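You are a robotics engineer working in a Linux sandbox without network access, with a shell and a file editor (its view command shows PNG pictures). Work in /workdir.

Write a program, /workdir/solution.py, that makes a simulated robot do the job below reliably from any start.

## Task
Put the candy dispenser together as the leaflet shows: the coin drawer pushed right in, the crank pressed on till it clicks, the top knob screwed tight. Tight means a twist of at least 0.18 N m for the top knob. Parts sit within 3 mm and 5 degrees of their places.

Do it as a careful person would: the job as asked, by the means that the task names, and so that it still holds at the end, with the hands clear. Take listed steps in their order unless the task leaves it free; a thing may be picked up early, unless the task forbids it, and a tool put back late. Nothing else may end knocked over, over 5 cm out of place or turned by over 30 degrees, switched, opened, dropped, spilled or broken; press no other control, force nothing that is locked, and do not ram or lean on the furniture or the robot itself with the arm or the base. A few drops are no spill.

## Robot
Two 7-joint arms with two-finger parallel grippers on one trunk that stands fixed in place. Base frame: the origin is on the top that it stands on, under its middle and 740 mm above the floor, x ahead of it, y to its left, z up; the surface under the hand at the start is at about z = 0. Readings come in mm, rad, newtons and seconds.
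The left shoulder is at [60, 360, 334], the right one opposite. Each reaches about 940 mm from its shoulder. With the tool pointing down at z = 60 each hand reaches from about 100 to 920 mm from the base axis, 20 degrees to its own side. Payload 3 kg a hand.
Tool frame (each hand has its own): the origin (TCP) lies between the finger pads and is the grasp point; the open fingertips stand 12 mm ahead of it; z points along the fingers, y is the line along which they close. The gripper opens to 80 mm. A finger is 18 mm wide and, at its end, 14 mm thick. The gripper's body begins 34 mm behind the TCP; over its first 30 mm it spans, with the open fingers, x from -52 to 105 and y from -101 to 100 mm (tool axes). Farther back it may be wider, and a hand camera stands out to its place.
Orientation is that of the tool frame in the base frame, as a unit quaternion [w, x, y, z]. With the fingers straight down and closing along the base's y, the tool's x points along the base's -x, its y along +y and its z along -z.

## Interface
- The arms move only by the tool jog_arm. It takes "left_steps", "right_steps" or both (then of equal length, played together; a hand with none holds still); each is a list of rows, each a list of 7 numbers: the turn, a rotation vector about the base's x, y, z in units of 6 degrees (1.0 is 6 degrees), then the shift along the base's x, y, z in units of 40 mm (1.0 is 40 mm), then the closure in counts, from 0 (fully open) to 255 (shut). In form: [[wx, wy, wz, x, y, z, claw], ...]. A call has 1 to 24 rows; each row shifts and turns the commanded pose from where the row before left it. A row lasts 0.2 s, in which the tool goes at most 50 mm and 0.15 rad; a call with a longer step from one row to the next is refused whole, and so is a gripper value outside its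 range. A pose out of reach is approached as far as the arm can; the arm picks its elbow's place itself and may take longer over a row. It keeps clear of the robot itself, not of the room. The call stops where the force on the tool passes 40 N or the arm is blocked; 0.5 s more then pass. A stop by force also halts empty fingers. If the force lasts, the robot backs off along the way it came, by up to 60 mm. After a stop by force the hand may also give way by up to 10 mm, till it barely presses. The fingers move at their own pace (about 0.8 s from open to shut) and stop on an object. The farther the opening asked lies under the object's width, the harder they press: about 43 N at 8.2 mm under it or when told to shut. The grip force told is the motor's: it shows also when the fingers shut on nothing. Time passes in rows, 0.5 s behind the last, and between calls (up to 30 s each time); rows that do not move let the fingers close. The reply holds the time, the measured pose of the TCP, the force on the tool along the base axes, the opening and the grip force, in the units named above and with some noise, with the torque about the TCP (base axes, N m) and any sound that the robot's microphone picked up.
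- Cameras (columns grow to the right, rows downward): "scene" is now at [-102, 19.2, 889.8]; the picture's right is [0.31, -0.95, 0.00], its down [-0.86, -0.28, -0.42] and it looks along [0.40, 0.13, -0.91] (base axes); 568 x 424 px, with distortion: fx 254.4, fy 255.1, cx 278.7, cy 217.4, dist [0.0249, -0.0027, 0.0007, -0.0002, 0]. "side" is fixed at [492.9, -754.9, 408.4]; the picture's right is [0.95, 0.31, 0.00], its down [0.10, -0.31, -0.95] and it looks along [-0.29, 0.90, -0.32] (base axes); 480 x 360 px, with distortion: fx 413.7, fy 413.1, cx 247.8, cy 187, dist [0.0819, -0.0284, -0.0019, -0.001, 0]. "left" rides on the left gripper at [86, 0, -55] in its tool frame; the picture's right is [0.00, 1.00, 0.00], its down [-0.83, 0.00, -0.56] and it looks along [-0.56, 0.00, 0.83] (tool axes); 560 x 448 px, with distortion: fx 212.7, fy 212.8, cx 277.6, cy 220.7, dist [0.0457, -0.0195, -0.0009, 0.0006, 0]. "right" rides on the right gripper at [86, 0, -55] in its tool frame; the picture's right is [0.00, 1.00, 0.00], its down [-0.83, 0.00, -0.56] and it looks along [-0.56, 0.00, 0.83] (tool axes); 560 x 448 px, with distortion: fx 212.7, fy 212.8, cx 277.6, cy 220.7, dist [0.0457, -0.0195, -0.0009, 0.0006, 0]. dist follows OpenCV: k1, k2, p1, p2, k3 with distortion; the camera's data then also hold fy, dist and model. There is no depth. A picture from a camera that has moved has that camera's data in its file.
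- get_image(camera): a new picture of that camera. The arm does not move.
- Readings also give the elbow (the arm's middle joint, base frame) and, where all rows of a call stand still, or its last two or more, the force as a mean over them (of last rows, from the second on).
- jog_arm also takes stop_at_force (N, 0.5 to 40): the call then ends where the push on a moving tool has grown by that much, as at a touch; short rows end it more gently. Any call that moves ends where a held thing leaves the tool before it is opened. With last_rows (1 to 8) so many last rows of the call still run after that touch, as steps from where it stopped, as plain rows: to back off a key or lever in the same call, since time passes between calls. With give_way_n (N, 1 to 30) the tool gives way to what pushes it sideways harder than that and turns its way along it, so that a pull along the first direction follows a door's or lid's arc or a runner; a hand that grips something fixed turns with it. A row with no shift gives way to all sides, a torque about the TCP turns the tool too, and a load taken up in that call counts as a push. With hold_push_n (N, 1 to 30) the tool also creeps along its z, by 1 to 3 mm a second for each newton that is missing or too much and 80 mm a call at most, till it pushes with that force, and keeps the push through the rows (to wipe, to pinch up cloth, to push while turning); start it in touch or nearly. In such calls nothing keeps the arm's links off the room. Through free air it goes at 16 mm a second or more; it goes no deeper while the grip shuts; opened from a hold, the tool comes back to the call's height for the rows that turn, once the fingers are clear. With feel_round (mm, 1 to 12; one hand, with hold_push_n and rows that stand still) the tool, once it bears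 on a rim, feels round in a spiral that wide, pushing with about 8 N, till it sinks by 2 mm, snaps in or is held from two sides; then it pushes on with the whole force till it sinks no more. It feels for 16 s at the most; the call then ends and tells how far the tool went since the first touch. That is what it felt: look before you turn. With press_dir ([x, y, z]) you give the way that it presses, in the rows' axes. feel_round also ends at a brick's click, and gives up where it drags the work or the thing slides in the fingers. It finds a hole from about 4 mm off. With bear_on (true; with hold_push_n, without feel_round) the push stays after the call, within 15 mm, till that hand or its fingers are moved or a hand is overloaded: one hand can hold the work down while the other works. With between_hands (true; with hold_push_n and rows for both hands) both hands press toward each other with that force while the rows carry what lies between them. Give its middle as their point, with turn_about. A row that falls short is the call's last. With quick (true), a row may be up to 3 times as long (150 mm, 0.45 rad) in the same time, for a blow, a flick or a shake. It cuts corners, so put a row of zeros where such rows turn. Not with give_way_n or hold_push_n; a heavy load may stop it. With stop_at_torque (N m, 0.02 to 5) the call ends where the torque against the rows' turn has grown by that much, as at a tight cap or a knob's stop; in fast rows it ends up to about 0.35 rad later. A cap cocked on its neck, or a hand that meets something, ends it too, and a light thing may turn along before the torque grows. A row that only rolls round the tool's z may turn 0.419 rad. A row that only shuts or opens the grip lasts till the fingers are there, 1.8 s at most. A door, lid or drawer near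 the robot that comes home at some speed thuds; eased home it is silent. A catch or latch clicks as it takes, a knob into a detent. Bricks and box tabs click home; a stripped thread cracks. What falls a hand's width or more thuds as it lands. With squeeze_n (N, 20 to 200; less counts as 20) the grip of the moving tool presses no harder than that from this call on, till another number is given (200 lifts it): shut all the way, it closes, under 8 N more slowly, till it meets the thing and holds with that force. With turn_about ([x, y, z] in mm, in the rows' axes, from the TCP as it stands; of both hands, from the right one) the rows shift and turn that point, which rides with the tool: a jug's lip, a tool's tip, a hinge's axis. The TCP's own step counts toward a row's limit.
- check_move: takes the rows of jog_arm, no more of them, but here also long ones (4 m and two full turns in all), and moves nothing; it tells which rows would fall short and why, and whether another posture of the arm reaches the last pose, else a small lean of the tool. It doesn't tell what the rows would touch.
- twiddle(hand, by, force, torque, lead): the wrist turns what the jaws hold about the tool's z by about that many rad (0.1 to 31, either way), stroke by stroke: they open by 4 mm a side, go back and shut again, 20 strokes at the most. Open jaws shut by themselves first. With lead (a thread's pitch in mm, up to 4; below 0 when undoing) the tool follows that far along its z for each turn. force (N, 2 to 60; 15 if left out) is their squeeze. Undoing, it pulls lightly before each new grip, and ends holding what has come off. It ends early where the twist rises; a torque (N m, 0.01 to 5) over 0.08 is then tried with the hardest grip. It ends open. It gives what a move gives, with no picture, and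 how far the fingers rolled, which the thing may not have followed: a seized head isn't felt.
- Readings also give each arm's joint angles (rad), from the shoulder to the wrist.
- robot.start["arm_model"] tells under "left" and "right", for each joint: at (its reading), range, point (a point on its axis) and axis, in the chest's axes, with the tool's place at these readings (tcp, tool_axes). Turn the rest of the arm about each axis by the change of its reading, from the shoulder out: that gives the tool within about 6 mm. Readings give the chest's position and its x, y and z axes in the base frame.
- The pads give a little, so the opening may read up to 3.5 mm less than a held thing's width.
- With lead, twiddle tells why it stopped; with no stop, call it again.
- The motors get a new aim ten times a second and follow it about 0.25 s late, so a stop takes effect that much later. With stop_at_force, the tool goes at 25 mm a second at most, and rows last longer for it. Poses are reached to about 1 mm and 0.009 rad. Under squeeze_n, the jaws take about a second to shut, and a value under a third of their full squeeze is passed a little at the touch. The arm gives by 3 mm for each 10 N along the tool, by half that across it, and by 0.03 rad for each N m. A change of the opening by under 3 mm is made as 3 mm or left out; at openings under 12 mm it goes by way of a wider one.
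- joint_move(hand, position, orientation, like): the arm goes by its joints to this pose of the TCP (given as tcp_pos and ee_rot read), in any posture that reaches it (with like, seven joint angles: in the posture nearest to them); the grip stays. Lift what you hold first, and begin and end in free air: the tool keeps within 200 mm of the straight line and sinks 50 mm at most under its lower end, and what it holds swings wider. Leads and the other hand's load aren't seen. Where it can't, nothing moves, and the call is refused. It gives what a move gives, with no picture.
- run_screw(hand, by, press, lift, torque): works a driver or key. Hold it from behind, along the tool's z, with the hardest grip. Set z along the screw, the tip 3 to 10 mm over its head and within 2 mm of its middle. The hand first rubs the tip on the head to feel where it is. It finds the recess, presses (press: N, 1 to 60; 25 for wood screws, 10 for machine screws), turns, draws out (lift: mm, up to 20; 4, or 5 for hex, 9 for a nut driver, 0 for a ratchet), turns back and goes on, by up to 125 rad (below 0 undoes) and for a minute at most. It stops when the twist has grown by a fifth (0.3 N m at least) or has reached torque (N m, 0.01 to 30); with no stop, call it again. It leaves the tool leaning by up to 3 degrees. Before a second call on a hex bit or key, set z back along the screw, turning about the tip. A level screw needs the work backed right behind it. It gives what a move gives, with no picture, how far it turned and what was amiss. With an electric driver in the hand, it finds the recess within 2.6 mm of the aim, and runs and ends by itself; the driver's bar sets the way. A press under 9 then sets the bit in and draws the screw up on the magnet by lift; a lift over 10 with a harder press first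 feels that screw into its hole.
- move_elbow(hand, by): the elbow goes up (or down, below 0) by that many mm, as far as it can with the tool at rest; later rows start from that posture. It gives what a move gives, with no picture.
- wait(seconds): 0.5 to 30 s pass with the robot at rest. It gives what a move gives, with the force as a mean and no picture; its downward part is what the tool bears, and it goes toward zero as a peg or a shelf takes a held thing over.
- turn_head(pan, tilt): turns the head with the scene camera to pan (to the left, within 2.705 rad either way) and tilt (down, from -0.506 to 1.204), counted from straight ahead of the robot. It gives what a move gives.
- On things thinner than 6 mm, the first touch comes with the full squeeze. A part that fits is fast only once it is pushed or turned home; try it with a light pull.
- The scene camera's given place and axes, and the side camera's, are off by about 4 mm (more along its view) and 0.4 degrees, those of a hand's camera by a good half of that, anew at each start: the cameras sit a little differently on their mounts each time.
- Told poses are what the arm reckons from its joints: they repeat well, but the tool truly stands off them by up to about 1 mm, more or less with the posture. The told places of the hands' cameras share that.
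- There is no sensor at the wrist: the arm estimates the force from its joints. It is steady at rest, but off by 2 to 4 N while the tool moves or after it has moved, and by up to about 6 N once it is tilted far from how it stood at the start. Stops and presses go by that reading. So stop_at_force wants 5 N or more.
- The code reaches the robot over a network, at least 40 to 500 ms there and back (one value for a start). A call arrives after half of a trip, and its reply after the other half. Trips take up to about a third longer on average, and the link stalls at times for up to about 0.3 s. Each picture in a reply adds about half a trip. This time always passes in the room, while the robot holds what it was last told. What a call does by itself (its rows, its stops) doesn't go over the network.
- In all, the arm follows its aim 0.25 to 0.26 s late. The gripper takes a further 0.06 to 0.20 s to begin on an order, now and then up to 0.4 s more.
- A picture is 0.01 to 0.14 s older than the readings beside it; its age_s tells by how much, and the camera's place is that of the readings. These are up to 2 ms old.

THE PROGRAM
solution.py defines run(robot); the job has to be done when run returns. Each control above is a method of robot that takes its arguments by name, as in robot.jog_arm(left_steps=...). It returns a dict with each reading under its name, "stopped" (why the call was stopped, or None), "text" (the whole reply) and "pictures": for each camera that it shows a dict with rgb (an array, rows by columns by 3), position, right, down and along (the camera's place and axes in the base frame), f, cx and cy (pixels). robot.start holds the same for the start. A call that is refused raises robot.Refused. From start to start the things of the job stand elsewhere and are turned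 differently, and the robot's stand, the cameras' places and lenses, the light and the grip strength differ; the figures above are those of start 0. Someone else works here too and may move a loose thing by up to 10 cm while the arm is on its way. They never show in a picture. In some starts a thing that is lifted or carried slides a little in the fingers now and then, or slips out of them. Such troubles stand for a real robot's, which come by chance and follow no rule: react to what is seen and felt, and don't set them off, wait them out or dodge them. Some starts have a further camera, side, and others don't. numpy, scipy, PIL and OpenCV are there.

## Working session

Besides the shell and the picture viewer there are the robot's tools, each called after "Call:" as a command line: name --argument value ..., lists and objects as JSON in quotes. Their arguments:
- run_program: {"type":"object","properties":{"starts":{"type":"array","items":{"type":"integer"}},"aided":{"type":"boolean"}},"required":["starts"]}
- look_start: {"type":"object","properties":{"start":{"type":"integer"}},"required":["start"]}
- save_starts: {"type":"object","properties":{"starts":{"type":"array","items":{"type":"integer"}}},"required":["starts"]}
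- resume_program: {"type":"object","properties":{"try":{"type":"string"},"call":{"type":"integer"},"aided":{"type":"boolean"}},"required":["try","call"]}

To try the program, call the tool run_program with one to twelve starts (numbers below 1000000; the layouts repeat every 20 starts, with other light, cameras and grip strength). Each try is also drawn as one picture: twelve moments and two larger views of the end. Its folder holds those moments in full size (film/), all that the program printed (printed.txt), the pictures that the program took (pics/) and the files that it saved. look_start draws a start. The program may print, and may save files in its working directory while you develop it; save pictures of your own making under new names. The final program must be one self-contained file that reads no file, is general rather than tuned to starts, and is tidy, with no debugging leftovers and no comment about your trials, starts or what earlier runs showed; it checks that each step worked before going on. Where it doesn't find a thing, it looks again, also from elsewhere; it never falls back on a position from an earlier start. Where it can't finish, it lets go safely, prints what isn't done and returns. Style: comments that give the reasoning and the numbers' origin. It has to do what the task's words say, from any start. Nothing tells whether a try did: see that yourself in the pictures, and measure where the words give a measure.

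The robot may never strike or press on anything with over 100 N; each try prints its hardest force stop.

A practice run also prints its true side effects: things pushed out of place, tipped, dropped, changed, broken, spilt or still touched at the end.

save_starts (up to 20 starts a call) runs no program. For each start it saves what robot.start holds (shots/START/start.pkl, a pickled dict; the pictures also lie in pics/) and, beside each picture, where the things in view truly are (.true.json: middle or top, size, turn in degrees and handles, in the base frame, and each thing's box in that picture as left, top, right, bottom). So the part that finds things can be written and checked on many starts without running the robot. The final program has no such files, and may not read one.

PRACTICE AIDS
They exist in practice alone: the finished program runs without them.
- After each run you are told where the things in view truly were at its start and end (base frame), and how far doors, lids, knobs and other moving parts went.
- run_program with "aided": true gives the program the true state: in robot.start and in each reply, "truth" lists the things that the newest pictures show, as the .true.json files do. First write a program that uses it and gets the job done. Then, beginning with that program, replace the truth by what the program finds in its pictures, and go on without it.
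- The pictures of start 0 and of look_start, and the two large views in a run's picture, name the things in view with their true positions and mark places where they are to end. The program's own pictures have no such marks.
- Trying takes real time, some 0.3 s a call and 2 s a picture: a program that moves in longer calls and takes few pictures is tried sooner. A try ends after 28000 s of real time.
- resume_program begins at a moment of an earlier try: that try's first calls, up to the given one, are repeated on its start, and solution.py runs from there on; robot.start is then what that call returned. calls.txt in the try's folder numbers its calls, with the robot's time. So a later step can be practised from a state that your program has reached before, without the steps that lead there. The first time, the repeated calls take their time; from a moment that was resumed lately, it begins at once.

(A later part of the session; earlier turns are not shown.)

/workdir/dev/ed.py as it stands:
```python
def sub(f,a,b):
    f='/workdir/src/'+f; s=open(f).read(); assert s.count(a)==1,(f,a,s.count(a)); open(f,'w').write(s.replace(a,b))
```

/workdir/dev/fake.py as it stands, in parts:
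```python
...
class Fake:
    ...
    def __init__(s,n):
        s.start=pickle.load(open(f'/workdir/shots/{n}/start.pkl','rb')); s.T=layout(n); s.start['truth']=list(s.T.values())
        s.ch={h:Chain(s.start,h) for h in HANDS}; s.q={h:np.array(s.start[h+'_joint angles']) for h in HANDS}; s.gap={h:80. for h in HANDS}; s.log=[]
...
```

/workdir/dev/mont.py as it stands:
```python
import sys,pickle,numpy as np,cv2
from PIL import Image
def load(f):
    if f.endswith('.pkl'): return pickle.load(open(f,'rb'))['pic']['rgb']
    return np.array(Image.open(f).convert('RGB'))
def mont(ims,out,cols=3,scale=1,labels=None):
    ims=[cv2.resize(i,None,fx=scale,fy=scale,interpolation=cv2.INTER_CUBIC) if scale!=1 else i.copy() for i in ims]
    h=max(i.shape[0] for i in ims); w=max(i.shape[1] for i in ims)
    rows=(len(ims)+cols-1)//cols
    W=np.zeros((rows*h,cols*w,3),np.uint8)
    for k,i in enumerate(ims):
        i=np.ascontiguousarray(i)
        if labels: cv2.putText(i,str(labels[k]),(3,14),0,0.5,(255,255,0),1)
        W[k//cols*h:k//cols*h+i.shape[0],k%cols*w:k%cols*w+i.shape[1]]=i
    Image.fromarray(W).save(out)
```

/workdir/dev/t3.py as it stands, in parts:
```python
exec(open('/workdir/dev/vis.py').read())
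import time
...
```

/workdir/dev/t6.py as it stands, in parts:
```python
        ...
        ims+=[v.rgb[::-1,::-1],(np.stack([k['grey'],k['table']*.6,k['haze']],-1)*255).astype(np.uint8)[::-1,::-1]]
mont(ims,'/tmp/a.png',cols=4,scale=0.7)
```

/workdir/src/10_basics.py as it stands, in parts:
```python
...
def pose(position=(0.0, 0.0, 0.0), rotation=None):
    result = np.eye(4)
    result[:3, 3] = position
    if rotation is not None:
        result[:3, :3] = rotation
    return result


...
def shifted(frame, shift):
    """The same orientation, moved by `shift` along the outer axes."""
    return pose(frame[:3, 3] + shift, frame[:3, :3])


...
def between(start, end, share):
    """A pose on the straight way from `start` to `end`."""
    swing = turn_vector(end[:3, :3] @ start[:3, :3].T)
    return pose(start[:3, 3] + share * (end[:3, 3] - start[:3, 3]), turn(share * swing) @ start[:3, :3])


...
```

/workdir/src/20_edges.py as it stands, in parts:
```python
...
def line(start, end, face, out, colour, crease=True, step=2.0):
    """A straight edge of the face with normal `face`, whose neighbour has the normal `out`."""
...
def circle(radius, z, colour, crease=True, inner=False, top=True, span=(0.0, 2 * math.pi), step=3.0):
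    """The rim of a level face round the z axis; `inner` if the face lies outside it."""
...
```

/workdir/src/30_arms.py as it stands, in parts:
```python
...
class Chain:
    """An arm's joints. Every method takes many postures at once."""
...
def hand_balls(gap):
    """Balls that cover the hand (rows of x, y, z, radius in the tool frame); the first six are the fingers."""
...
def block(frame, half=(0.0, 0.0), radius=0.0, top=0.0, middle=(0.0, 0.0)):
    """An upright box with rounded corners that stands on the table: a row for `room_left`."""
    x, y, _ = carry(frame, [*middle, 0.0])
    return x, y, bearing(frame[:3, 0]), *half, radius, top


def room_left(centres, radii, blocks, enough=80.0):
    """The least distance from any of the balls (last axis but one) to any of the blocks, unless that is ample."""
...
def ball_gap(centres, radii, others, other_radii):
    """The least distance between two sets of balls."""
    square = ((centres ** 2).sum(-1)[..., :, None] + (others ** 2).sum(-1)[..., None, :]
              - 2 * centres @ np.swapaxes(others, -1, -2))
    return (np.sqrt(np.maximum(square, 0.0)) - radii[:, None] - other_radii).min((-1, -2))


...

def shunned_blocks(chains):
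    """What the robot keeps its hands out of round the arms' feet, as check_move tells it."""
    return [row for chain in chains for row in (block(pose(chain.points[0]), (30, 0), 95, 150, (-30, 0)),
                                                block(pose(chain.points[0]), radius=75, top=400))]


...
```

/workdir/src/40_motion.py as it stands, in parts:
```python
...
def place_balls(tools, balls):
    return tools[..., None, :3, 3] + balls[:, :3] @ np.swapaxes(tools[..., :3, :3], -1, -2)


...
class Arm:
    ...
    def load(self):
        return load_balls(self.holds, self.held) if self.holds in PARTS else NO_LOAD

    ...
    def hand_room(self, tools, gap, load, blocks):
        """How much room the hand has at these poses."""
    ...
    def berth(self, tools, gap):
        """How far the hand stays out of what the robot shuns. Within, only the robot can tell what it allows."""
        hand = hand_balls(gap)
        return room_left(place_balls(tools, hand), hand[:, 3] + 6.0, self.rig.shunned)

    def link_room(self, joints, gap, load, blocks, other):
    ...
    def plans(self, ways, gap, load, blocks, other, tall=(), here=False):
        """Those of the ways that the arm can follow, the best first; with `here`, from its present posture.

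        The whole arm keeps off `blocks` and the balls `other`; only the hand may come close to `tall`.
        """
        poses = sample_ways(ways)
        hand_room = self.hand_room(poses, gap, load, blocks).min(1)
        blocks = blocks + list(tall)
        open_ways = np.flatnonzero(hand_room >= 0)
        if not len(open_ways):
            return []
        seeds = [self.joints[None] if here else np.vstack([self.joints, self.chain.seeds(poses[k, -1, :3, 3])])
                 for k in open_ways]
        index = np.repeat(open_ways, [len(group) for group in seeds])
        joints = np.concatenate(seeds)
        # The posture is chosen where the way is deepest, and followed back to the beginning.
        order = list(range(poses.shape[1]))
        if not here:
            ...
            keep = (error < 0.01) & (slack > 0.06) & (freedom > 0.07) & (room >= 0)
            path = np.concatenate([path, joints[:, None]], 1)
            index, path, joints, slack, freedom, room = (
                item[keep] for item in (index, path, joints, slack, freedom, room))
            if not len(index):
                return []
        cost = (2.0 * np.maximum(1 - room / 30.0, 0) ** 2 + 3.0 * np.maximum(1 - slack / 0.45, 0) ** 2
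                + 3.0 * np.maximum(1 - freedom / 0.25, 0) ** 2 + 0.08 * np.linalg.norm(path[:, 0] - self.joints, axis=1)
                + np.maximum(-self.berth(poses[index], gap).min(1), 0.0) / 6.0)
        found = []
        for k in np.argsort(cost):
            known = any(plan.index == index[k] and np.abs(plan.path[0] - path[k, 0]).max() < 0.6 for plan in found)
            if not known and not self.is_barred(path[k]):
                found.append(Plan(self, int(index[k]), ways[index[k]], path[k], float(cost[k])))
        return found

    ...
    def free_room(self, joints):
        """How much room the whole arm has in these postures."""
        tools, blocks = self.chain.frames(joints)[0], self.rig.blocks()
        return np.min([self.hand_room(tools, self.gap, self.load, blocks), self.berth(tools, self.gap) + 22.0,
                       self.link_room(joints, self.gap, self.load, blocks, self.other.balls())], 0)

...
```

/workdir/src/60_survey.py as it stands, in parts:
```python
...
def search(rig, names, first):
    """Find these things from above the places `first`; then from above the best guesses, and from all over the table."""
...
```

```bash
cd /workdir && cat > /tmp/c.py <<'E'
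exec(open('/workdir/dev/vis.py').read())
import re, collections
out,fixed=pickle.load(open('runs/032_start103/probe.pkl','rb'))
print(len(out))
c=collections.Counter(re.sub(r'[-\d.]+','#',o[3])[:400] for o in out)
for k,v in c.most_common(12): print(v,k,'\n')
D=pickle.load(open('/tmp/D.pkl','rb')); print(D[0])
E
OMP_NUM_THREADS=1 python3 /tmp/c.py; cat dev/vis.py | head -30; grep -h "check" runs/031_start1{03,04,17,19}/printed.txt | cut -c1-520 | head -20
```

```text
800
256 right hand would fall short: row # (row #: the arm would meet the robot's body; short by # mm and # rad; no clear posture reaches the last pose from here) 

250 left hand would fall short: row # (row #: the arm would meet the robot's body; short by # mm and # rad; no clear posture reaches the last pose from here) 

118 left hand would fall short: row # (row #: the arm would meet the robot's body; short by # mm and # rad; no clear posture reaches the last pose from here; it does with the tool turned by [#, #, #] rad about the base axes) 

114 right hand would fall short: row # (row #: the arm would meet the robot's body; short by # mm and # rad; no clear posture reaches the last pose from here; it does with the tool turned by [#, #, #] rad about the base axes) 

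13 right hand would fall short: row # (row #: joint #, # at its end (# is at the shoulder); short by # mm and # rad; no clear posture reaches the last pose from here) 

9 left hand would fall short: row # (row #: joint #, # at its end (# is at the shoulder); short by # mm and # rad; no clear posture reaches the last pose from here) 

7 left hand would fall short: row # (row #: the arm would meet the other arm; short by # mm and # rad; no clear posture reaches the last pose from here) 

7 left hand would fall short: row # (row #: joint # at its end (# is at the shoulder); short by # mm and # rad; no clear posture reaches the last pose from here) 

6 right hand would fall short: row # (row #: joint # at its end (# is at the shoulder); short by # mm and # rad; no clear posture reaches the last pose from here) 

5 right hand would fall short: row # (row #: the arm would meet the other arm; short by # mm and # rad; no clear posture reaches the last pose from here) 

3 left hand would fall short: row #, # (row #: the arm would meet the robot's body; short by # mm and # rad; no clear posture reaches the last pose from here; it does with the tool turned by [#, #, #] rad about the base axes) 

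3 left hand would fall short: row # (row #: joint # at its end (# is at the shoulder); short by # mm and # rad; no clear posture reaches the last pose from here; it does with the tool turned by [#, #, #] rad about the base axes) 

(array([[ -0.44,  -0.73,  -0.52, 110.4 ],
       [ -0.47,   0.68,  -0.56,  58.62],
       [  0.77,   0.  ,  -0.64,  16.  ],
       [  0.  ,   0.  ,   0.  ,   1.  ]]), 30.1, np.True_, True, 45.0, False)
import sys,glob,pickle,json; sys.path.insert(0,'/workdir/dev')
from mont import mont
for _f in sorted(glob.glob('/workdir/src/*.py')): exec(compile(open(_f).read(),_f,'exec'))
np.set_printoptions(precision=2,suppress=True,linewidth=200)
def draw(view,shape,frame,size=None,scale=4,hide=True,flip=True,extra=()):
    e=shape(carry(inverse(frame),view.eye),frame[2,:3]).placed(frame)
    if hide: e=e.only(~view.hidden(e.point))
    px=view.pixels(e.point); px=px[view.inside(px)]
    if len(px)==0: px=np.array([view.centre])
    c=(px.min(0)+px.max(0))/2; r=max((px.max(0)-px.min(0)).max()/2*1.2,20)
    S=size or int(2*r*scale); s=S/(2*r)
    M=np.array([[s,0,S/2-s*c[0]],[0,s,S/2-s*c[1]]])
    im=cv2.warpAffine(view.rgb,M,(S,S),flags=cv2.INTER_CUBIC)
    for p in px@M[:,:2].T+M[:,2]: cv2.circle(im,(int(p[0]*16),int(p[1]*16)),16,(0,255,255),-1,cv2.LINE_AA,4)
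    return im[::-1,::-1].copy() if flip else im
def told(pic): return pose(pic['position'],Rotation.from_matrix(np.array([pic['right'],pic['down'],pic['along']]).T).as_matrix())
def LV(f):
    d=pickle.load(open(f if f.endswith('.pkl') else f+'.pkl','rb')); return View(d,d['camera'],d['tool'],d['gap'])
def plane(v,o,a,b,ar,br,s,grid=None):
    u=np.arange(ar[0],ar[1],s); w=np.arange(br[1],br[0],-s)
    P=np.asarray(o,float)+u[None,:,None]*np.asarray(a,float)+w[:,None,None]*np.asarray(b,float)
    m=v.pixels(P).astype(np.float32)
    im=cv2.remap(v.rgb,m[...,0],m[...,1],cv2.INTER_CUBIC)
    im=(255*(im/255.)**0.6).astype(np.uint8)
    if grid:
        ov=im.copy()
        for g in np.arange(np.ceil(ar[0]/grid)*grid,ar[1],grid):
            X=int(round((g-ar[0])/s)); cv2.line(ov,(X,0),(X,im.shape[0]),(0,255,255),1)
        for g in np.arange(np.ceil(br[0]/grid)*grid,br[1],grid):
            Y=int(round((br[1]-g)/s)); cv2.line(ov,(0,Y),(im.shape[1],Y),(0,255,255),1)
 403/145 v29    > check left [  82.8 -181.6   16.4] head -170 lean 42 [0.7 0.1 0.4 2.  0.7 1.3 1. ] left hand would fall short: row 4 (row 4: the arm would meet the robot's body; short by 7.0 mm and 0.0 rad; no clear posture reaches the last pose from here; it does with the tool turned by [-0.192, -0.035, 0.175] rad about the base axes)
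 411/146 v29    > check right [  82.8 -181.6   16.4] head -170 lean 42 [ 1.  -0.6 -0.3  2.6  0.3  1.7  0.6] right hand would fall short: row 4 (row 4: the arm would meet the robot's body; short by 7.0 mm and 0.0 rad; no clear posture reaches the last pose from here; it does with the tool turned by [-0.192, -0.035, 0.175] rad about the base axes)
 425/151 v29    > check left [  82.8 -181.6   16.4] head -170 lean 42 [1.  0.1 0.1 2.  0.7 1.4 1. ] left hand would fall short: row 4 (row 4: the arm would meet the robot's body; short by 4.0 mm and 0.0 rad; no clear posture reaches the last pose from here; it does with the tool turned by [-0.192, -0.035, 0.175] rad about the base axes)
 429/152 v29    > check left [  82.8 -181.6   16.4] head -170 lean 30 [1.  0.  0.2 2.1 0.5 1.2 1.1] left hand would fall short: row 4 (row 4: the arm would meet the robot's body; short by 27.0 mm and 0.0 rad; no clear posture reaches the last pose from here; it does with the tool turned by [-0.227, -0.035, 0.122] rad about the base axes)
 437/152 v29    > check right [  82.8 -181.6   16.4] head -170 lean 42 [ 1.3 -0.7 -0.6  2.6  0.1  1.7  0.8] right hand would fall short: row 4 (row 4: the arm would meet the robot's body; short by 8.0 mm and 0.0 rad; no clear posture reaches the last pose from here; it does with the tool turned by [-0.192, -0.035, 0.175] rad about the base axes)
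 450/158 v29    > check left [  82.8 -181.6   16.4] head -170 lean 42 [ 1.2  0.1 -0.1  2.   0.7  1.4  1. ] left hand would fall short: row 4 (row 4: the arm would meet the robot's body; short by 7.0 mm and 0.0 rad; no clear posture reaches the last pose from here; it does with the tool turned by [-0.192, -0.035, 0.175] rad about the base axes)
 461/164 v29    > check left [  82.8 -181.6   16.4] head -170 lean 42 [ 1.7  0.1 -0.6  2.   0.8  1.4  1. ] left hand would fall short: row 4 (row 4: the arm would meet the robot's body; short by 7.0 mm and 0.0 rad; no clear posture reaches the last pose from here; it does with the tool turned by [-0.192, -0.035, 0.175] rad about the base axes)
 470/165 v29    > check right [  82.8 -181.6   16.4] head -170 lean 42 [ 0.4 -0.6  0.3  2.6  0.4  1.8  0.3] right hand would fall short: row 4 (row 4: the arm would meet the robot's body; short by 7.0 mm and 0.0 rad; no clear posture reaches the last pose from here; it does with the tool turned by [-0.192, -0.035, 0.175] rad about the base axes)
 486/171 v29    > check left [  82.8 -181.6   16.4] head -170 lean 42 [-0.2  0.4  1.4  2.   0.4  1.2  1.2] left hand would fall short: row 4 (row 4: the arm would meet the robot's body; short by 4.0 mm and 0.0 rad; no clear posture reaches the last pose from here; it does with the tool turned by [-0.192, -0.035, 0.175] rad about the base axes)
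 498/177 v29    > check left [  86.1 -200.3   16.2] head 100 lean -27 [-0.2  0.6  1.8  2.3 -1.   0.7  0.8] left hand would fall short: row 3, 4 (row 3: the arm would meet the other arm; short by 218.0 mm and 0.0 rad; another posture of the arm reaches the last pose)
 510/181 v29    > check right [  82.8 -181.6   16.3] head -170 lean 44 [-0.3 -0.8  0.8  2.5  0.6  2.  -0. ] right hand would fall short: row 4 (row 4: the arm would meet the robot's body; short by 5.0 mm and 0.0 rad; no clear posture reaches the last pose from here; it does with the tool turned by [-0.192, -0.035, 0.175] rad about the base axes)
 774/107 v63    > check right [ 108.  -456.    22.7] head 120 lean 51 [-2.4 -0.9  1.1  2.4  0.3  2.  -0.7] right hand would fall short: row 4 (row 4: the arm would meet the robot's body; short by 12.0 mm and 0.0 rad; no clear posture reaches the last pose from here; it does with the tool turned by [0.105, 0.192, 0.14] rad about the base axes)
 778/109 v63    > check right [ 108.  -456.    22.7] head 120 lean 51 [-1.7 -0.4  0.6  2.5  0.1  1.9 -0.2] right hand would fall short: row 4 (row 4: the arm would meet the robot's body; short by 12.0 mm and 0.0 rad; no clear posture reaches the last pose from here; it does with the tool turned by [0.105, 0.192, 0.14] rad about the base axes)
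 784/111 v63    > check right [ 108.  -456.    22.7] head 120 lean 51 [-0.2 -0.5 -0.8  2.4 -0.1  1.9  0.3] right hand would fall short: row 4 (row 4: the arm would meet the robot's body; short by 12.0 mm and 0.0 rad; no clear posture reaches the last pose from here; it does with the tool turned by [0.105, 0.192, 0.14] rad about the base axes)
 790/113 v63    > check right [ 108.  -456.    22.7] head 105 lean 51 [ 0.7  0.8 -2.1  2.4  0.3  2.  -0.5] right hand would fall short: row 4 (row 4: the arm would meet the robot's body; short by 11.0 mm and 0.0 rad; no clear posture reaches the last pose from here; it does with the tool turned by [0.157, 0.157, 0.14] rad about the base axes)
 798/115 v63    > check right [ 108.  -456.    22.7] head 120 lean 51 [-0.6 -0.4 -0.4  2.5 -0.1  1.9  0.1] right hand would fall short: row 4 (row 4: the arm would meet the robot's body; short by 12.0 mm and 0.0 rad; no clear posture reaches the last pose from here; it does with the tool turned by [0.105, 0.192, 0.14] rad about the base axes)
 801/117 v63    > check right [ 108.  -456.    22.7] head 120 lean 51 [-0.9 -0.3 -0.2  2.5 -0.   1.9  0. ] right hand would fall short: row 4 (row 4: the arm would meet the robot's body; short by 12.0 mm and 0.0 rad; no clear posture reaches the last pose from here; it does with the tool turned by [0.105, 0.192, 0.14] rad about the base axes)
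 805/119 v63    > check right [ 108.  -456.    22.7] head 120 lean 51 [-1.3 -0.3  0.2  2.5  0.   1.9 -0.1] right hand would fall short: row 4 (row 4: the arm would meet the robot's body; short by 12.0 mm and 0.0 rad; no clear posture reaches the last pose from here; it does with the tool turned by [0.105, 0.192, 0.14] rad about the base axes)
 288/ 83 v21    > check left [ 146.5 -291.3   16.2] head 40 lean -27 [ 0.5  0.2  0.8  2.   0.4  0.9 -1.4] left hand would fall short: row 4 (row 4: the arm would meet the robot's body; short by 46.0 mm and 0.0 rad; no clear posture reaches the last pose from here; it does with the tool turned by [-0.489, 0.07, 0.175] rad about the base axes)
 294/ 84 v21    > check left [ 175.6 -266.8   16.4] head -140 lean 30 [0.7 0.1 0.4 2.  0.6 1.  1.5] left hand would fall short: row 4 (row 4: the arm would meet the robot's body; short by 31.0 mm and 0.0 rad; no clear posture reaches the last pose from here; it does with the tool turned by [-0.244, 0.035, 0.087] rad about the base axes)
```

```bash
cd /workdir && cat > /tmp/c.py <<'E'
exec(open('/workdir/dev/vis.py').read())
import re, collections
from scipy.optimize import least_squares
out,fixed=pickle.load(open('runs/032_start103/probe.pkl','rb'))
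D=[]
for name,start,end,t,gap,c in out:
    m=re.search(r"row 4 \(row 4: the arm would meet the robot's body; short by ([\d.]+) mm",t)
    if not m: continue
    s=float(m.group(1))
    if s>66 or s<2: continue
    p=shifted(between(start,end,1-s/70),-c)
    D.append((p,gap,name,np.sign(c[1]),s))
print(len(D))
pickle.dump(D,open('/tmp/D2.pkl','wb'))
Cs=np.array([place_balls(p,hand_balls(g)) for p,g,*_ in D]); R0=hand_balls(50)[:,3]
arm=np.array([d[2] for d in D]); foot=np.array([d[3] for d in D])
grp=np.array([0,0,1,1,2,2]+[3,4,4,4,4,4,3]+[5,6,6,6,5]+[7,7,8,9,9,10,11,12,13])
def room(x,C):
    R=R0+x[:14][grp]; S=x[14:].reshape(-1,3)
    d=np.sqrt((C[:,:,None,0]-S[:,0])**2+C[:,:,None,1]**2+(C[:,:,None,2]-S[:,1])**2)-S[:,2]-R[:,None]
    return d.min((1,2)),d.reshape(len(C),-1).argmin(1)
own=(arm=='left')==(foot>0)
x0=np.r_[np.zeros(14),[0,70,100,0,112,100,0,220,84]].astype(float)
r=least_squares(lambda x:np.r_[room(x,Cs[~own])[0],0.15*x[:14]],x0,loss='cauchy',f_scale=2.); print(r.x.round())
e,k=room(r.x,Cs); b=k//3
P=Cs[np.arange(len(Cs)),b]; ang=np.degrees(np.arctan2(P[:,1],P[:,0]))
im=np.full((1000,1500,3),255,np.uint8)
COL={0:(255,0,0),3:(0,160,0),5:(0,160,0),7:(200,150,0),9:(0,0,255)}
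for j,(xs,lo,hi) in enumerate(((ang,-180,180),(P[:,2],0,200),(np.array([d[4] for d in D]),0,70))):
  for o,(a,f) in enumerate((('left',1),('right',-1),('left',-1),('right',1))):
    for v in range(-20,21,10): cv2.line(im,(j*500,o*250+110-v*5),(j*500+480,o*250+110-v*5),(220,220,220) if v else (100,100,100))
    cv2.putText(im,f'{a} {f}',(j*500+5,o*250+25),0,0.6,(0,0,0))
    for i in np.flatnonzero((arm==a)&(foot==f)): cv2.circle(im,(int(j*500+(xs[i]-lo)/(hi-lo)*480),int(o*250+110-e[i]*5)),3,COL.get(grp[b[i]],(0,0,0)),-1)
cv2.imwrite('/tmp/a.png',im[...,::-1])
E
OMP_NUM_THREADS=1 python3 /tmp/c.py
```

```text
735
[  8.   0.  -0.   1.  -0.   1.   0.   3.  -2.  -1.  -0.  14. -20. -18.  -1.  65. 102.  -2. 108. 103.  -0. 220.  84.]
```

View /tmp/a.png

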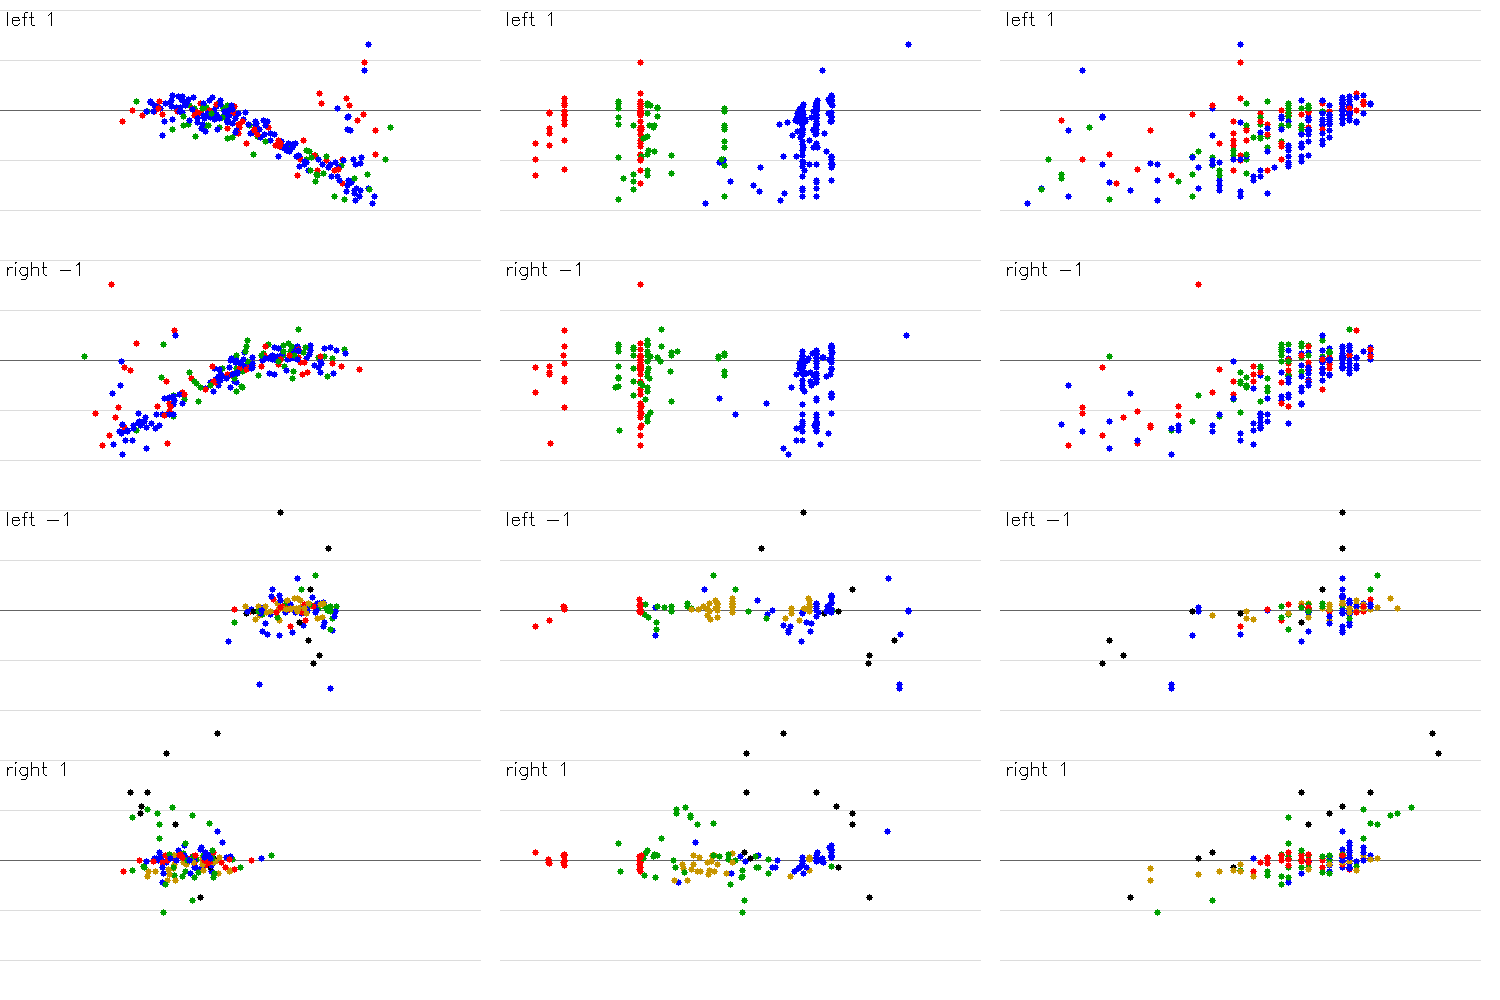

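```bash
cd /workdir && cat > /tmp/c.py <<'E'
exec(open('/workdir/dev/vis.py').read())
import re, collections
from scipy.optimize import least_squares
out,fixed=pickle.load(open('runs/032_start103/probe.pkl','rb'))
print(np.array(fixed)[7:])
for n in range(0,60,3):
    s=pickle.load(open(f'shots/{n}/start.pkl','rb')); print(n,Chain(s,'left').points[0],Chain(s,'right').points[0],end='; ')
F=np.array(fixed)
feet={1:np.r_[F[7,:2],0],-1:np.r_[F[12,:2],0]}; print(feet)
D=[]
for name,start,end,t,gap,c in out:
    m=re.search(r"row 4 \(row 4: the arm would meet the robot's body; short by ([\d.]+) mm",t)
    if not m: continue
    s=float(m.group(1))
    if s>66 or s<2: continue
    p=shifted(between(start,end,1-s/70),-feet[int(np.sign(c[1]))])
    D.append((p,gap,name,np.sign(c[1]),s))
pickle.dump(D,open('/tmp/D2.pkl','wb'))
Cs=np.array([place_balls(p,hand_balls(g)) for p,g,*_ in D]); R0=hand_balls(50)[:,3]
arm=np.array([d[2] for d in D]); foot=np.array([d[3] for d in D])
grp=np.array([0,0,1,1,2,2]+[3,4,4,4,4,4,3]+[5,6,6,6,5]+[7,7,8,9,9,10,11,12,13])
def room(x,C):
    R=R0+x[:14][grp]; S=x[14:].reshape(-1,3)
    d=np.sqrt((C[:,:,None,0]-S[:,0])**2+C[:,:,None,1]**2+(C[:,:,None,2]-S[:,1])**2)-S[:,2]-R[:,None]
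    return d.min((1,2)),d.reshape(len(C),-1).argmin(1)
x0=np.r_[np.zeros(14),[0,70,95,0,112,95,0,220,84]].astype(float)
r=least_squares(lambda x:np.r_[room(x,Cs)[0],0.15*x[:14]],x0,loss='cauchy',f_scale=2.); print(r.x.round(1))
e,k=room(r.x,Cs); b=k//3; print(np.percentile(e,[1,5,25,50,75,95,99]),np.bincount(k%3))
P=Cs[np.arange(len(Cs)),b]; ang=np.degrees(np.arctan2(P[:,1],P[:,0]))
im=np.full((1000,1500,3),255,np.uint8)
COL={0:(255,0,0),3:(0,160,0),5:(0,160,0),7:(200,150,0),9:(0,0,255)}
for j,(xs,lo,hi) in enumerate(((ang,-180,180),(P[:,2],0,200),(np.array([d[4] for d in D]),0,70))):
  for o,(a,f) in enumerate((('left',1),('right',-1),('left',-1),('right',1))):
    for v in range(-20,21,10): cv2.line(im,(j*500,o*250+110-v*5),(j*500+480,o*250+110-v*5),(220,220,220) if v else (100,100,100))
    cv2.putText(im,f'{a} {f}',(j*500+5,o*250+25),0,0.6,(0,0,0))
    for i in np.flatnonzero((arm==a)&(foot==f)): cv2.circle(im,(int(j*500+(xs[i]-lo)/(hi-lo)*480),int(o*250+110-e[i]*5)),3,COL.get(grp[b[i]],(0,0,0)),-1)
cv2.imwrite('/tmp/a.png',im[...,::-1])
E
OMP_NUM_THREADS=1 python3 /tmp/c.py
```

```text
[[  60.1  360.     0.     0.     0.    57.   330. ]
 [ -19.9  360.     0.    55.    75.    20.    60. ]
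 [  30.1  360.     0.    30.     0.    72.    45. ]
 [  30.1  360.     0.    30.     0.    66.    90. ]
 [  30.1  360.     0.    30.     0.    60.   140. ]
 [  60.1 -360.     0.     0.     0.    57.   330. ]
 [ -19.9 -360.     0.    55.    75.    20.    60. ]
 [  30.1 -360.     0.    30.     0.    72.    45. ]
 [  30.1 -360.     0.    30.     0.    66.    90. ]
 [  30.1 -360.     0.    30.     0.    60.   140. ]]
0 [ 59.9 360.  334.1] [  59.9 -360.   334.1]; 3 [ 60.1 360.  334.1] [  60.1 -360.   334.1]; 6 [ 59.97 359.89 334.1 ] [  59.83 -360.11  334.1 ]; 9 [ 59.9 360.1 333.9] [  59.9 -359.9  333.9]; 12 [ 60.1 359.9 334. ] [  60.1 -360.1  334. ]; 15 [ 60.  360.  334.2] [  60.  -360.   334.2]; 18 [ 60. 360. 334.] [  60. -360.  334.]; 21 [ 59.8 359.9 334. ] [  59.8 -360.1  334. ]; 24 [ 60.07 359.99 334.  ] [  59.93 -360.01  334.  ]; 27 [ 59.9 360.2 334. ] [  59.9 -359.8  334. ]; 30 [ 59.97 359.99 334.1 ] [  59.83 -360.01  334.1 ]; 33 [ 59.9 359.9 334. ] [  59.9 -360.1  334. ]; 36 [ 59.8 360.  334. ] [  59.8 -360.   334. ]; 39 [ 60.27 360.09 334.1 ] [  60.13 -359.91  334.1 ]; 42 [ 59.9 360.  334.1] [  59.9 -360.   334.1]; 45 [ 59.9 360.  333.8] [  59.9 -360.   333.8]; 48 [ 60.17 360.19 333.9 ] [  60.03 -359.81  333.9 ]; 51 [ 59.97 360.09 334.1 ] [  59.83 -359.91  334.1 ]; 54 [ 60.17 359.79 334.  ] [  60.03 -360.21  334.  ]; 57 [ 59.9 359.9 333.9] [  59.9 -360.1  333.9]; {1: array([ 60.1, 360. ,   0. ]), -1: array([  60.1, -360. ,    0. ])}
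[  7.8  -0.   -0.    0.3  -0.    2.4   0.    3.7  -0.4  -2.5  -0.   12.9 -19.1 -19.2  -0.8  66.2 101.7  -1.7 111.2 103.    0.2 220.   84. ]
[-16.   -12.67  -3.87  -0.36   1.37   3.76  12.64] [277 458]
```

View /tmp/a.png

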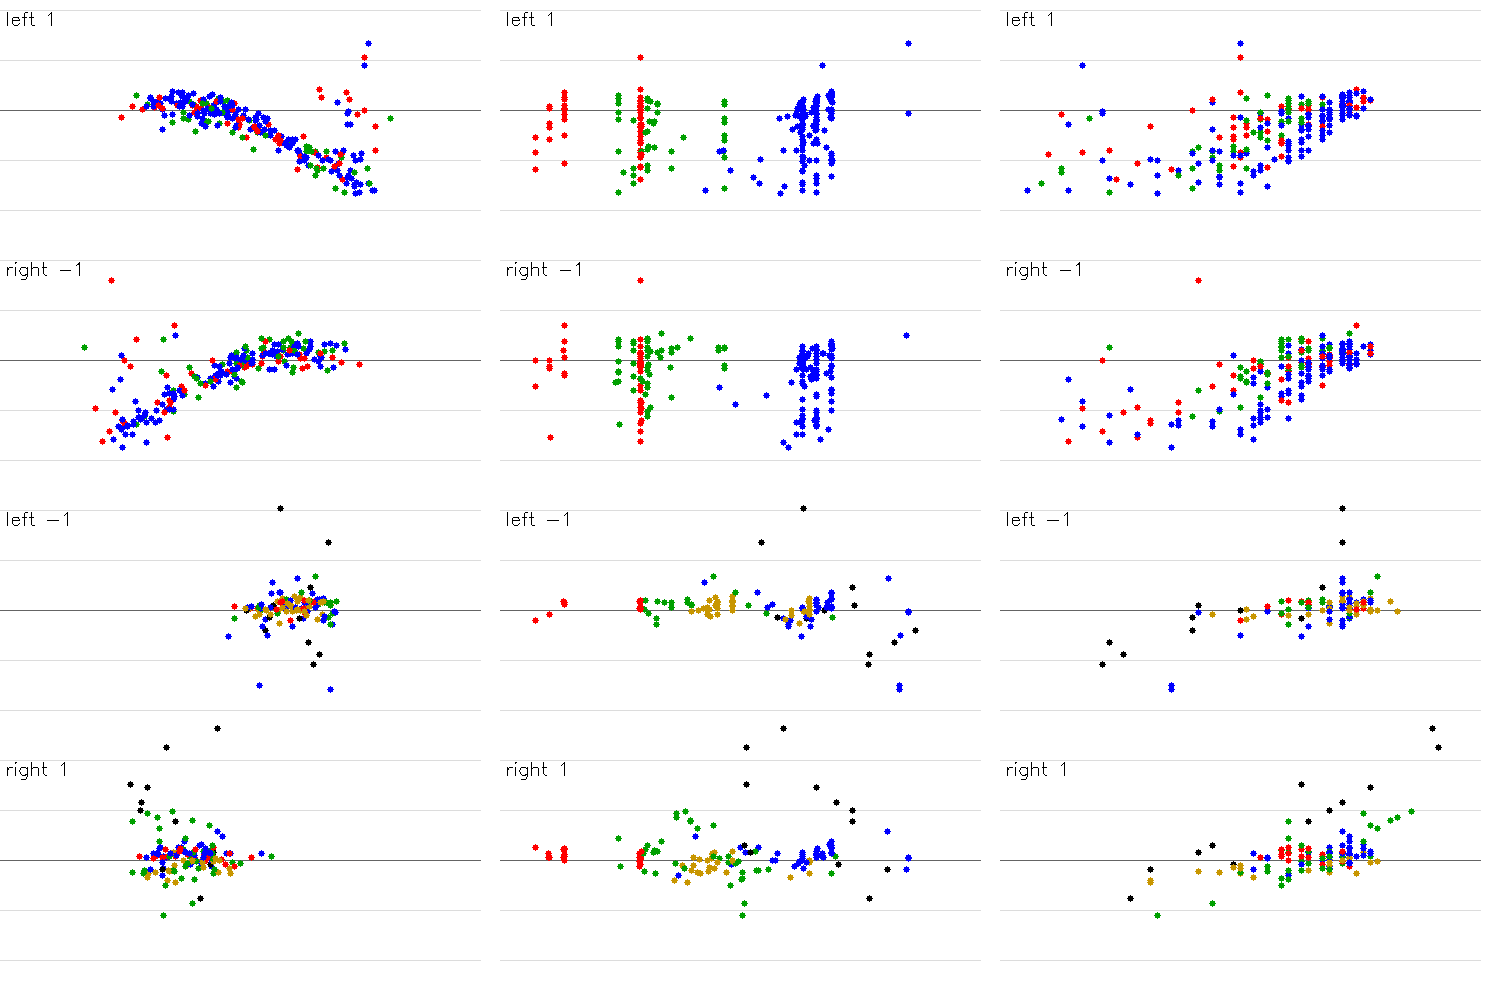

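```bash
cd /workdir && cat > /tmp/c.py <<'E'
exec(open('/workdir/dev/vis.py').read())
from scipy.optimize import least_squares
D=pickle.load(open('/tmp/D2.pkl','rb'))
Cs=np.array([place_balls(p,hand_balls(g)) for p,g,*_ in D]); R0=hand_balls(50)[:,3]
arm=np.array([d[2] for d in D]); foot=np.array([d[3] for d in D])
Cs[:,:,1]*=foot[:,None]
grp=np.array([0,0,1,1,2,2]+[3,4,4,4,4,4,3]+[5,6,6,6,5]+[7,7,8,9,9,10,11,12,13])
def room(x,C):
    R=R0+x[:14][grp]; S=x[14:].reshape(-1,4)
    d=np.linalg.norm(C[:,:,None]-S[:,:3],axis=-1)-S[:,3]-R[:,None]
    return d.min((1,2)),d.reshape(len(C),-1).argmin(1)
for S in ([0,-10,70,95,0,-10,112,95,0,0,220,84],[0,-10,70,95,0,-10,112,95,0,0,220,84,-70,0,50,80],):
  x0=np.r_[np.zeros(14),S].astype(float); n=len(S)//4
  r=least_squares(lambda x:np.r_[room(x,Cs)[0],0.15*x[:14]],x0,loss='cauchy',f_scale=2.); print(r.x[:14].round(1),r.x[14:].reshape(-1,4).round(1))
  e,k=room(r.x,Cs); b=k//n; print(np.percentile(e,[1,5,25,50,75,95,99]),np.bincount(k%n),np.bincount(grp[b]))
P=Cs[np.arange(len(Cs)),b]; ang=np.degrees(np.arctan2(P[:,1],P[:,0]))
im=np.full((500,1500,3),255,np.uint8)
COL={0:(255,0,0),3:(0,160,0),5:(0,160,0),7:(200,150,0),9:(0,0,255)}
own=(arm=='left')==(foot>0)
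for j,(xs,lo,hi) in enumerate(((ang,-180,180),(P[:,2],0,200),(np.array([d[4] for d in D]),0,70))):
  for o in (0,1):
    for v in range(-20,21,10): cv2.line(im,(j*500,o*250+110-v*5),(j*500+480,o*250+110-v*5),(220,220,220) if v else (100,100,100))
    for i in np.flatnonzero(own==o): cv2.circle(im,(int(j*500+(xs[i]-lo)/(hi-lo)*480),int(o*250+110-e[i]*5)),3,COL.get(grp[b[i]],(0,0,0)),-1)
cv2.imwrite('/tmp/a.png',im[...,::-1])
E
OMP_NUM_THREADS=1 python3 /tmp/c.py
```

```text
[  8.9   0.   -0.    1.8   0.    5.8  -0.    5.3  -0.    1.6   0.    1.3 -14.8 -15. ] [[  4.3  -6.   67.1  94.3]
 [  5.5  -6.3 119.   90. ]
 [  6.3  -0.  220.5  85.5]]
[-7.75 -3.94 -1.11  0.06  1.16  6.9  22.53] [343 387   5] [136   0   0 122   0  37   0  61   0 362   0   1   4  12]
[  5.4  -0.    0.   -1.6   0.    2.2  -0.    1.8   0.   -2.    0.   13.4 -21.6 -18.7] [[  4.9  -6.2  67.4  97.3]
 [  5.5  -6.4 118.8  93.5]
 [ -4.8  10.  234.2  91.1]
 [-79.2   5.8  71.3  93.3]]
[-7.74 -3.92 -1.12  0.05  1.16  4.22 14.36] [326 387   4  18] [128   0   0 135   0  30   0  61   0 357   0  17   0   7]
```

View /tmp/a.png

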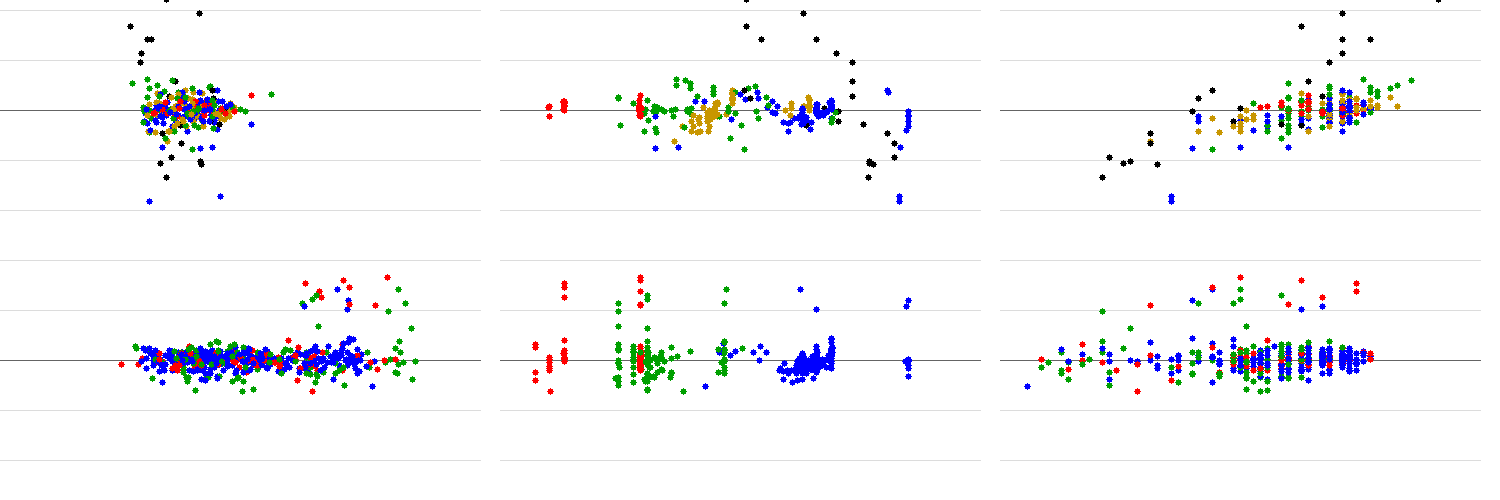

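```bash
cd /workdir && cp -r src /tmp/src_w7a && cat > /tmp/e.py <<'E'
exec(open('/workdir/dev/ed.py').read())
sub('30_arms.py','''def shunned_blocks(chains):
    """What the robot keeps its hands out of round the arms' feet, as check_move tells it."""
    return [row for chain in chains for row in (block(pose(chain.points[0]), (30, 0), 95, 150, (-30, 0)),
                                                block(pose(chain.points[0]), radius=75, top=400))]
''','''def shunned_balls(chains):
    """What the robot keeps its hands out of round the arms' feet, as check_move tells it to about 2 mm."""
    feet = [chain.points[0] for chain in chains]
    balls = np.array([(foot[0] + ahead, foot[1] - inward * np.sign(foot[1]), z, radius) for foot in feet
                      for ahead, inward, z, radius in ((5, 6, 67, 97), (5, 6, 119, 93), (0, 0, 225, 86), (-79, -6, 71, 93))])
    return balls[:, :3], balls[:, 3]
''')
sub('50_rig.py','shunned_blocks','shunned_balls')
sub('40_motion.py','''        """How far the hand stays out of what the robot shuns. Within, only the robot can tell what it allows."""
        hand = hand_balls(gap)
        return room_left(place_balls(tools, hand), hand[:, 3] + 6.0, self.rig.shunned)
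''','''        """How far the hand stays out of what the robot shuns. It gives the fingertips 5 mm more."""
        hand = hand_balls(gap)[:-3]
        return ball_gap(place_balls(tools, hand), hand[:, 3] + 5.0 * (np.arange(len(hand)) < 2), *self.rig.shunned)
''')
sub('40_motion.py','''        hand_room = self.hand_room(poses, gap, load, blocks).min(1)
        blocks = blocks + list(tall)
        open_ways = np.flatnonzero(hand_room >= 0)
''','''        hand_room, berth = self.hand_room(poses, gap, load, blocks).min(1), self.berth(poses, gap).min(1)
        blocks = blocks + list(tall)
        open_ways = np.flatnonzero((hand_room >= 0) & (berth > -2.0))
''')
sub('40_motion.py','''                + np.maximum(-self.berth(poses[index], gap).min(1), 0.0) / 6.0)''','''                + np.maximum(10.0 - berth[index], 0.0) ** 2 / 20.0)''')
sub('40_motion.py','self.berth(tools, self.gap) + 22.0','self.berth(tools, self.gap) + 12.0')
E
python3 /tmp/e.py; export OMP_NUM_THREADS=1; (python3 dev/t3.py 0 1 2 3 4 5 6 7 8 9 > /tmp/t3a.txt 2>&1 &) ; python3 dev/t3.py 10 11 12 13 14 15 16 17 18 19 > /tmp/t3b.txt 2>&1; sleep 20; grep -v "^ *[0-9]*/" /tmp/t3a.txt /tmp/t3b.txt | grep -v "station\|here" | cut -c1-260
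```

```text
/tmp/t3a.txt:L 0 [405.   9.] -169 -> [385.  25.] 135 dra R3.7|cra fL4.7|whe L1.0|gua L0.3|gas R0.7|glo L0.7|rin R1.1|dom L0.7|kno L0.7 12 28
/tmp/t3a.txt:L 1 [401. 371.] -171 -> [401. 371.] 45 dra L1.2|cra fL1.6|whe L0.6|gua L0.5|gas R0.2|glo L0.8|rin L0.5|dom L0.9|kno L0.6 12 29
/tmp/t3a.txt:L 2 [220. 141.] -66 -> [335. 150.] 180 dra fL2.2|cra fL1.1|whe L2.3|gua L0.5|gas L0.2|glo L0.6|rin R0.2|dom L0.5|kno R1.2 20 38
/tmp/t3a.txt:L 3 [200. 178.] -60 -> [200. 178.] 30 clear globe [590. 120.]2.2|dra L2.6|cra L3.4|whe L4.3|gua R1.0|gas R0.3|glo R2.0|rin R0.8|dom fL0.4|kno fL0.3 22 52
/tmp/t3a.txt:L 4 [ 158. -147.] -56 -> [ 158. -147.] 0 dra R0.3|cra fR5.4|whe R0.3|gua R0.3|gas L0.3|glo L0.1|rin R4.4|dom L0.1|kno FAIL+NOPICK 20 34
/tmp/t3a.txt:L 5 [303.  31.] -114 -> [303.  31.] -114 dra fR3.6|cra fL1.9|whe R0.2|gua L0.6|gas L0.2|glo R0.1|rin L0.7|dom L1.0|kno fL0.4 5 28
/tmp/t3a.txt:L 6 [330.   1.] -89 -> [330.   1.] -89 dra L3.5|cra fL3.4|whe L0.8|gua R0.2|gas L0.2|glo R0.1|rin L1.0|dom L1.5|kno L2.2 5 37
/tmp/t3a.txt:L 7 [ 310. -168.] -14 -> [ 360. -175.] 30 dra fR2.2|cra fR4.5|whe L0.3|gua R0.2|gas R0.9|glo L0.1|rin R2.4|dom L0.1|kno fR2.0 22 53
/tmp/t3a.txt:L 8 [291. 150.] -180 -> [291. 150.] 30 clear globe [ 440. -420.]0.9|dra fL3.7|cra fL2.4|whe fR3.2|gua L0.3|gas L0.2|glo R0.7|rin L0.8|dom L3.7|kno fL1.0 35 80
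/tmp/t3a.txt:L 9 [176.  25.] 12 -> [210. -25.] -60 dra fR2.9|cra fR4.5|whe R0.5|gua R0.3|gas R0.5|glo L0.1|rin R1.7|dom fL0.6|kno L2.4 26 79
/tmp/t3b.txt:L 10 [152.  73.] 159 -> [210.  75.] -45 dra L2.3|cra fL6.0|whe L2.8|gua R0.4|gas R0.1|glo R0.1|rin R0.1|dom L1.0|kno L0.8 15 30
/tmp/t3b.txt:L 11 [209. 224.] -92 -> [260. 225.] -45 dra fL1.8|cra fL5.7|whe R0.3|gua L0.3|gas R0.2|glo R0.8|rin R0.1|dom fL0.2|kno fR0.9 29 67
/tmp/t3b.txt:L 12 [291.  50.] -180 -> [360.  50.] 165 dra fR3.5|cra fR1.2|whe R0.3|gua L0.6|gas R0.5|glo L0.1|rin R0.9|dom L0.9|kno L0.1 17 37
/tmp/t3b.txt:L 13 [196. -52.] -148 -> [260.   0.] -105 dra fR2.6|cra fL3.7|whe R1.8|gua L0.8|gas L1.5|glo L0.1|rin R0.7|dom R1.1|kno L0.1 17 56
/tmp/t3b.txt:L 14 [230. 160.] -110 -> [210. 125.] -60 dra L3.4|cra fL5.3|whe fR3.1|gua L0.3|gas L0.3|glo R0.8|rin R1.1|dom L3.1|kno R1.8 22 40
/tmp/t3b.txt:L 15 [ 254. -164.] -177 -> [ 210. -175.] 90 dra fL4.6|cra fL5.7|whe L0.4|gua R2.0|gas R0.3|glo L0.1|rin L0.1|dom L1.4|kno L1.3 28 61
/tmp/t3b.txt:L 16 [410.  67.] -112 -> [410.  67.] 15 dra L0.9|cra fL1.0|whe L0.6|gua L0.3|gas R0.2|glo R0.1|rin L0.2|dom L1.4|kno L0.2 13 29
/tmp/t3b.txt:L 17 [417.  92.] -15 -> [417.  92.] 150 dra fR2.8|cra fR8.7|whe R0.6|gua L0.3|gas L0.2|glo R0.2|rin R0.2|dom fL0.4|kno L0.1 15 45
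/tmp/t3b.txt:L 18 [370.   9.] 71 -> [370.   9.] 45 dra L2.7|cra L3.4|whe R0.6|gua L0.3|gas R0.2|glo R0.2|rin L0.2|dom L3.0|kno L0.7 17 29
/tmp/t3b.txt:L 19 [182. 138.] -118 -> [235. 100.] 45 clear globe [560. 450.]1.2|dra fL5.9|cra fL10.7|whe R2.7|gua L0.3|gas R0.2|glo L1.1|rin L2.4|dom fL1.1|kno L2.5 38 75
```

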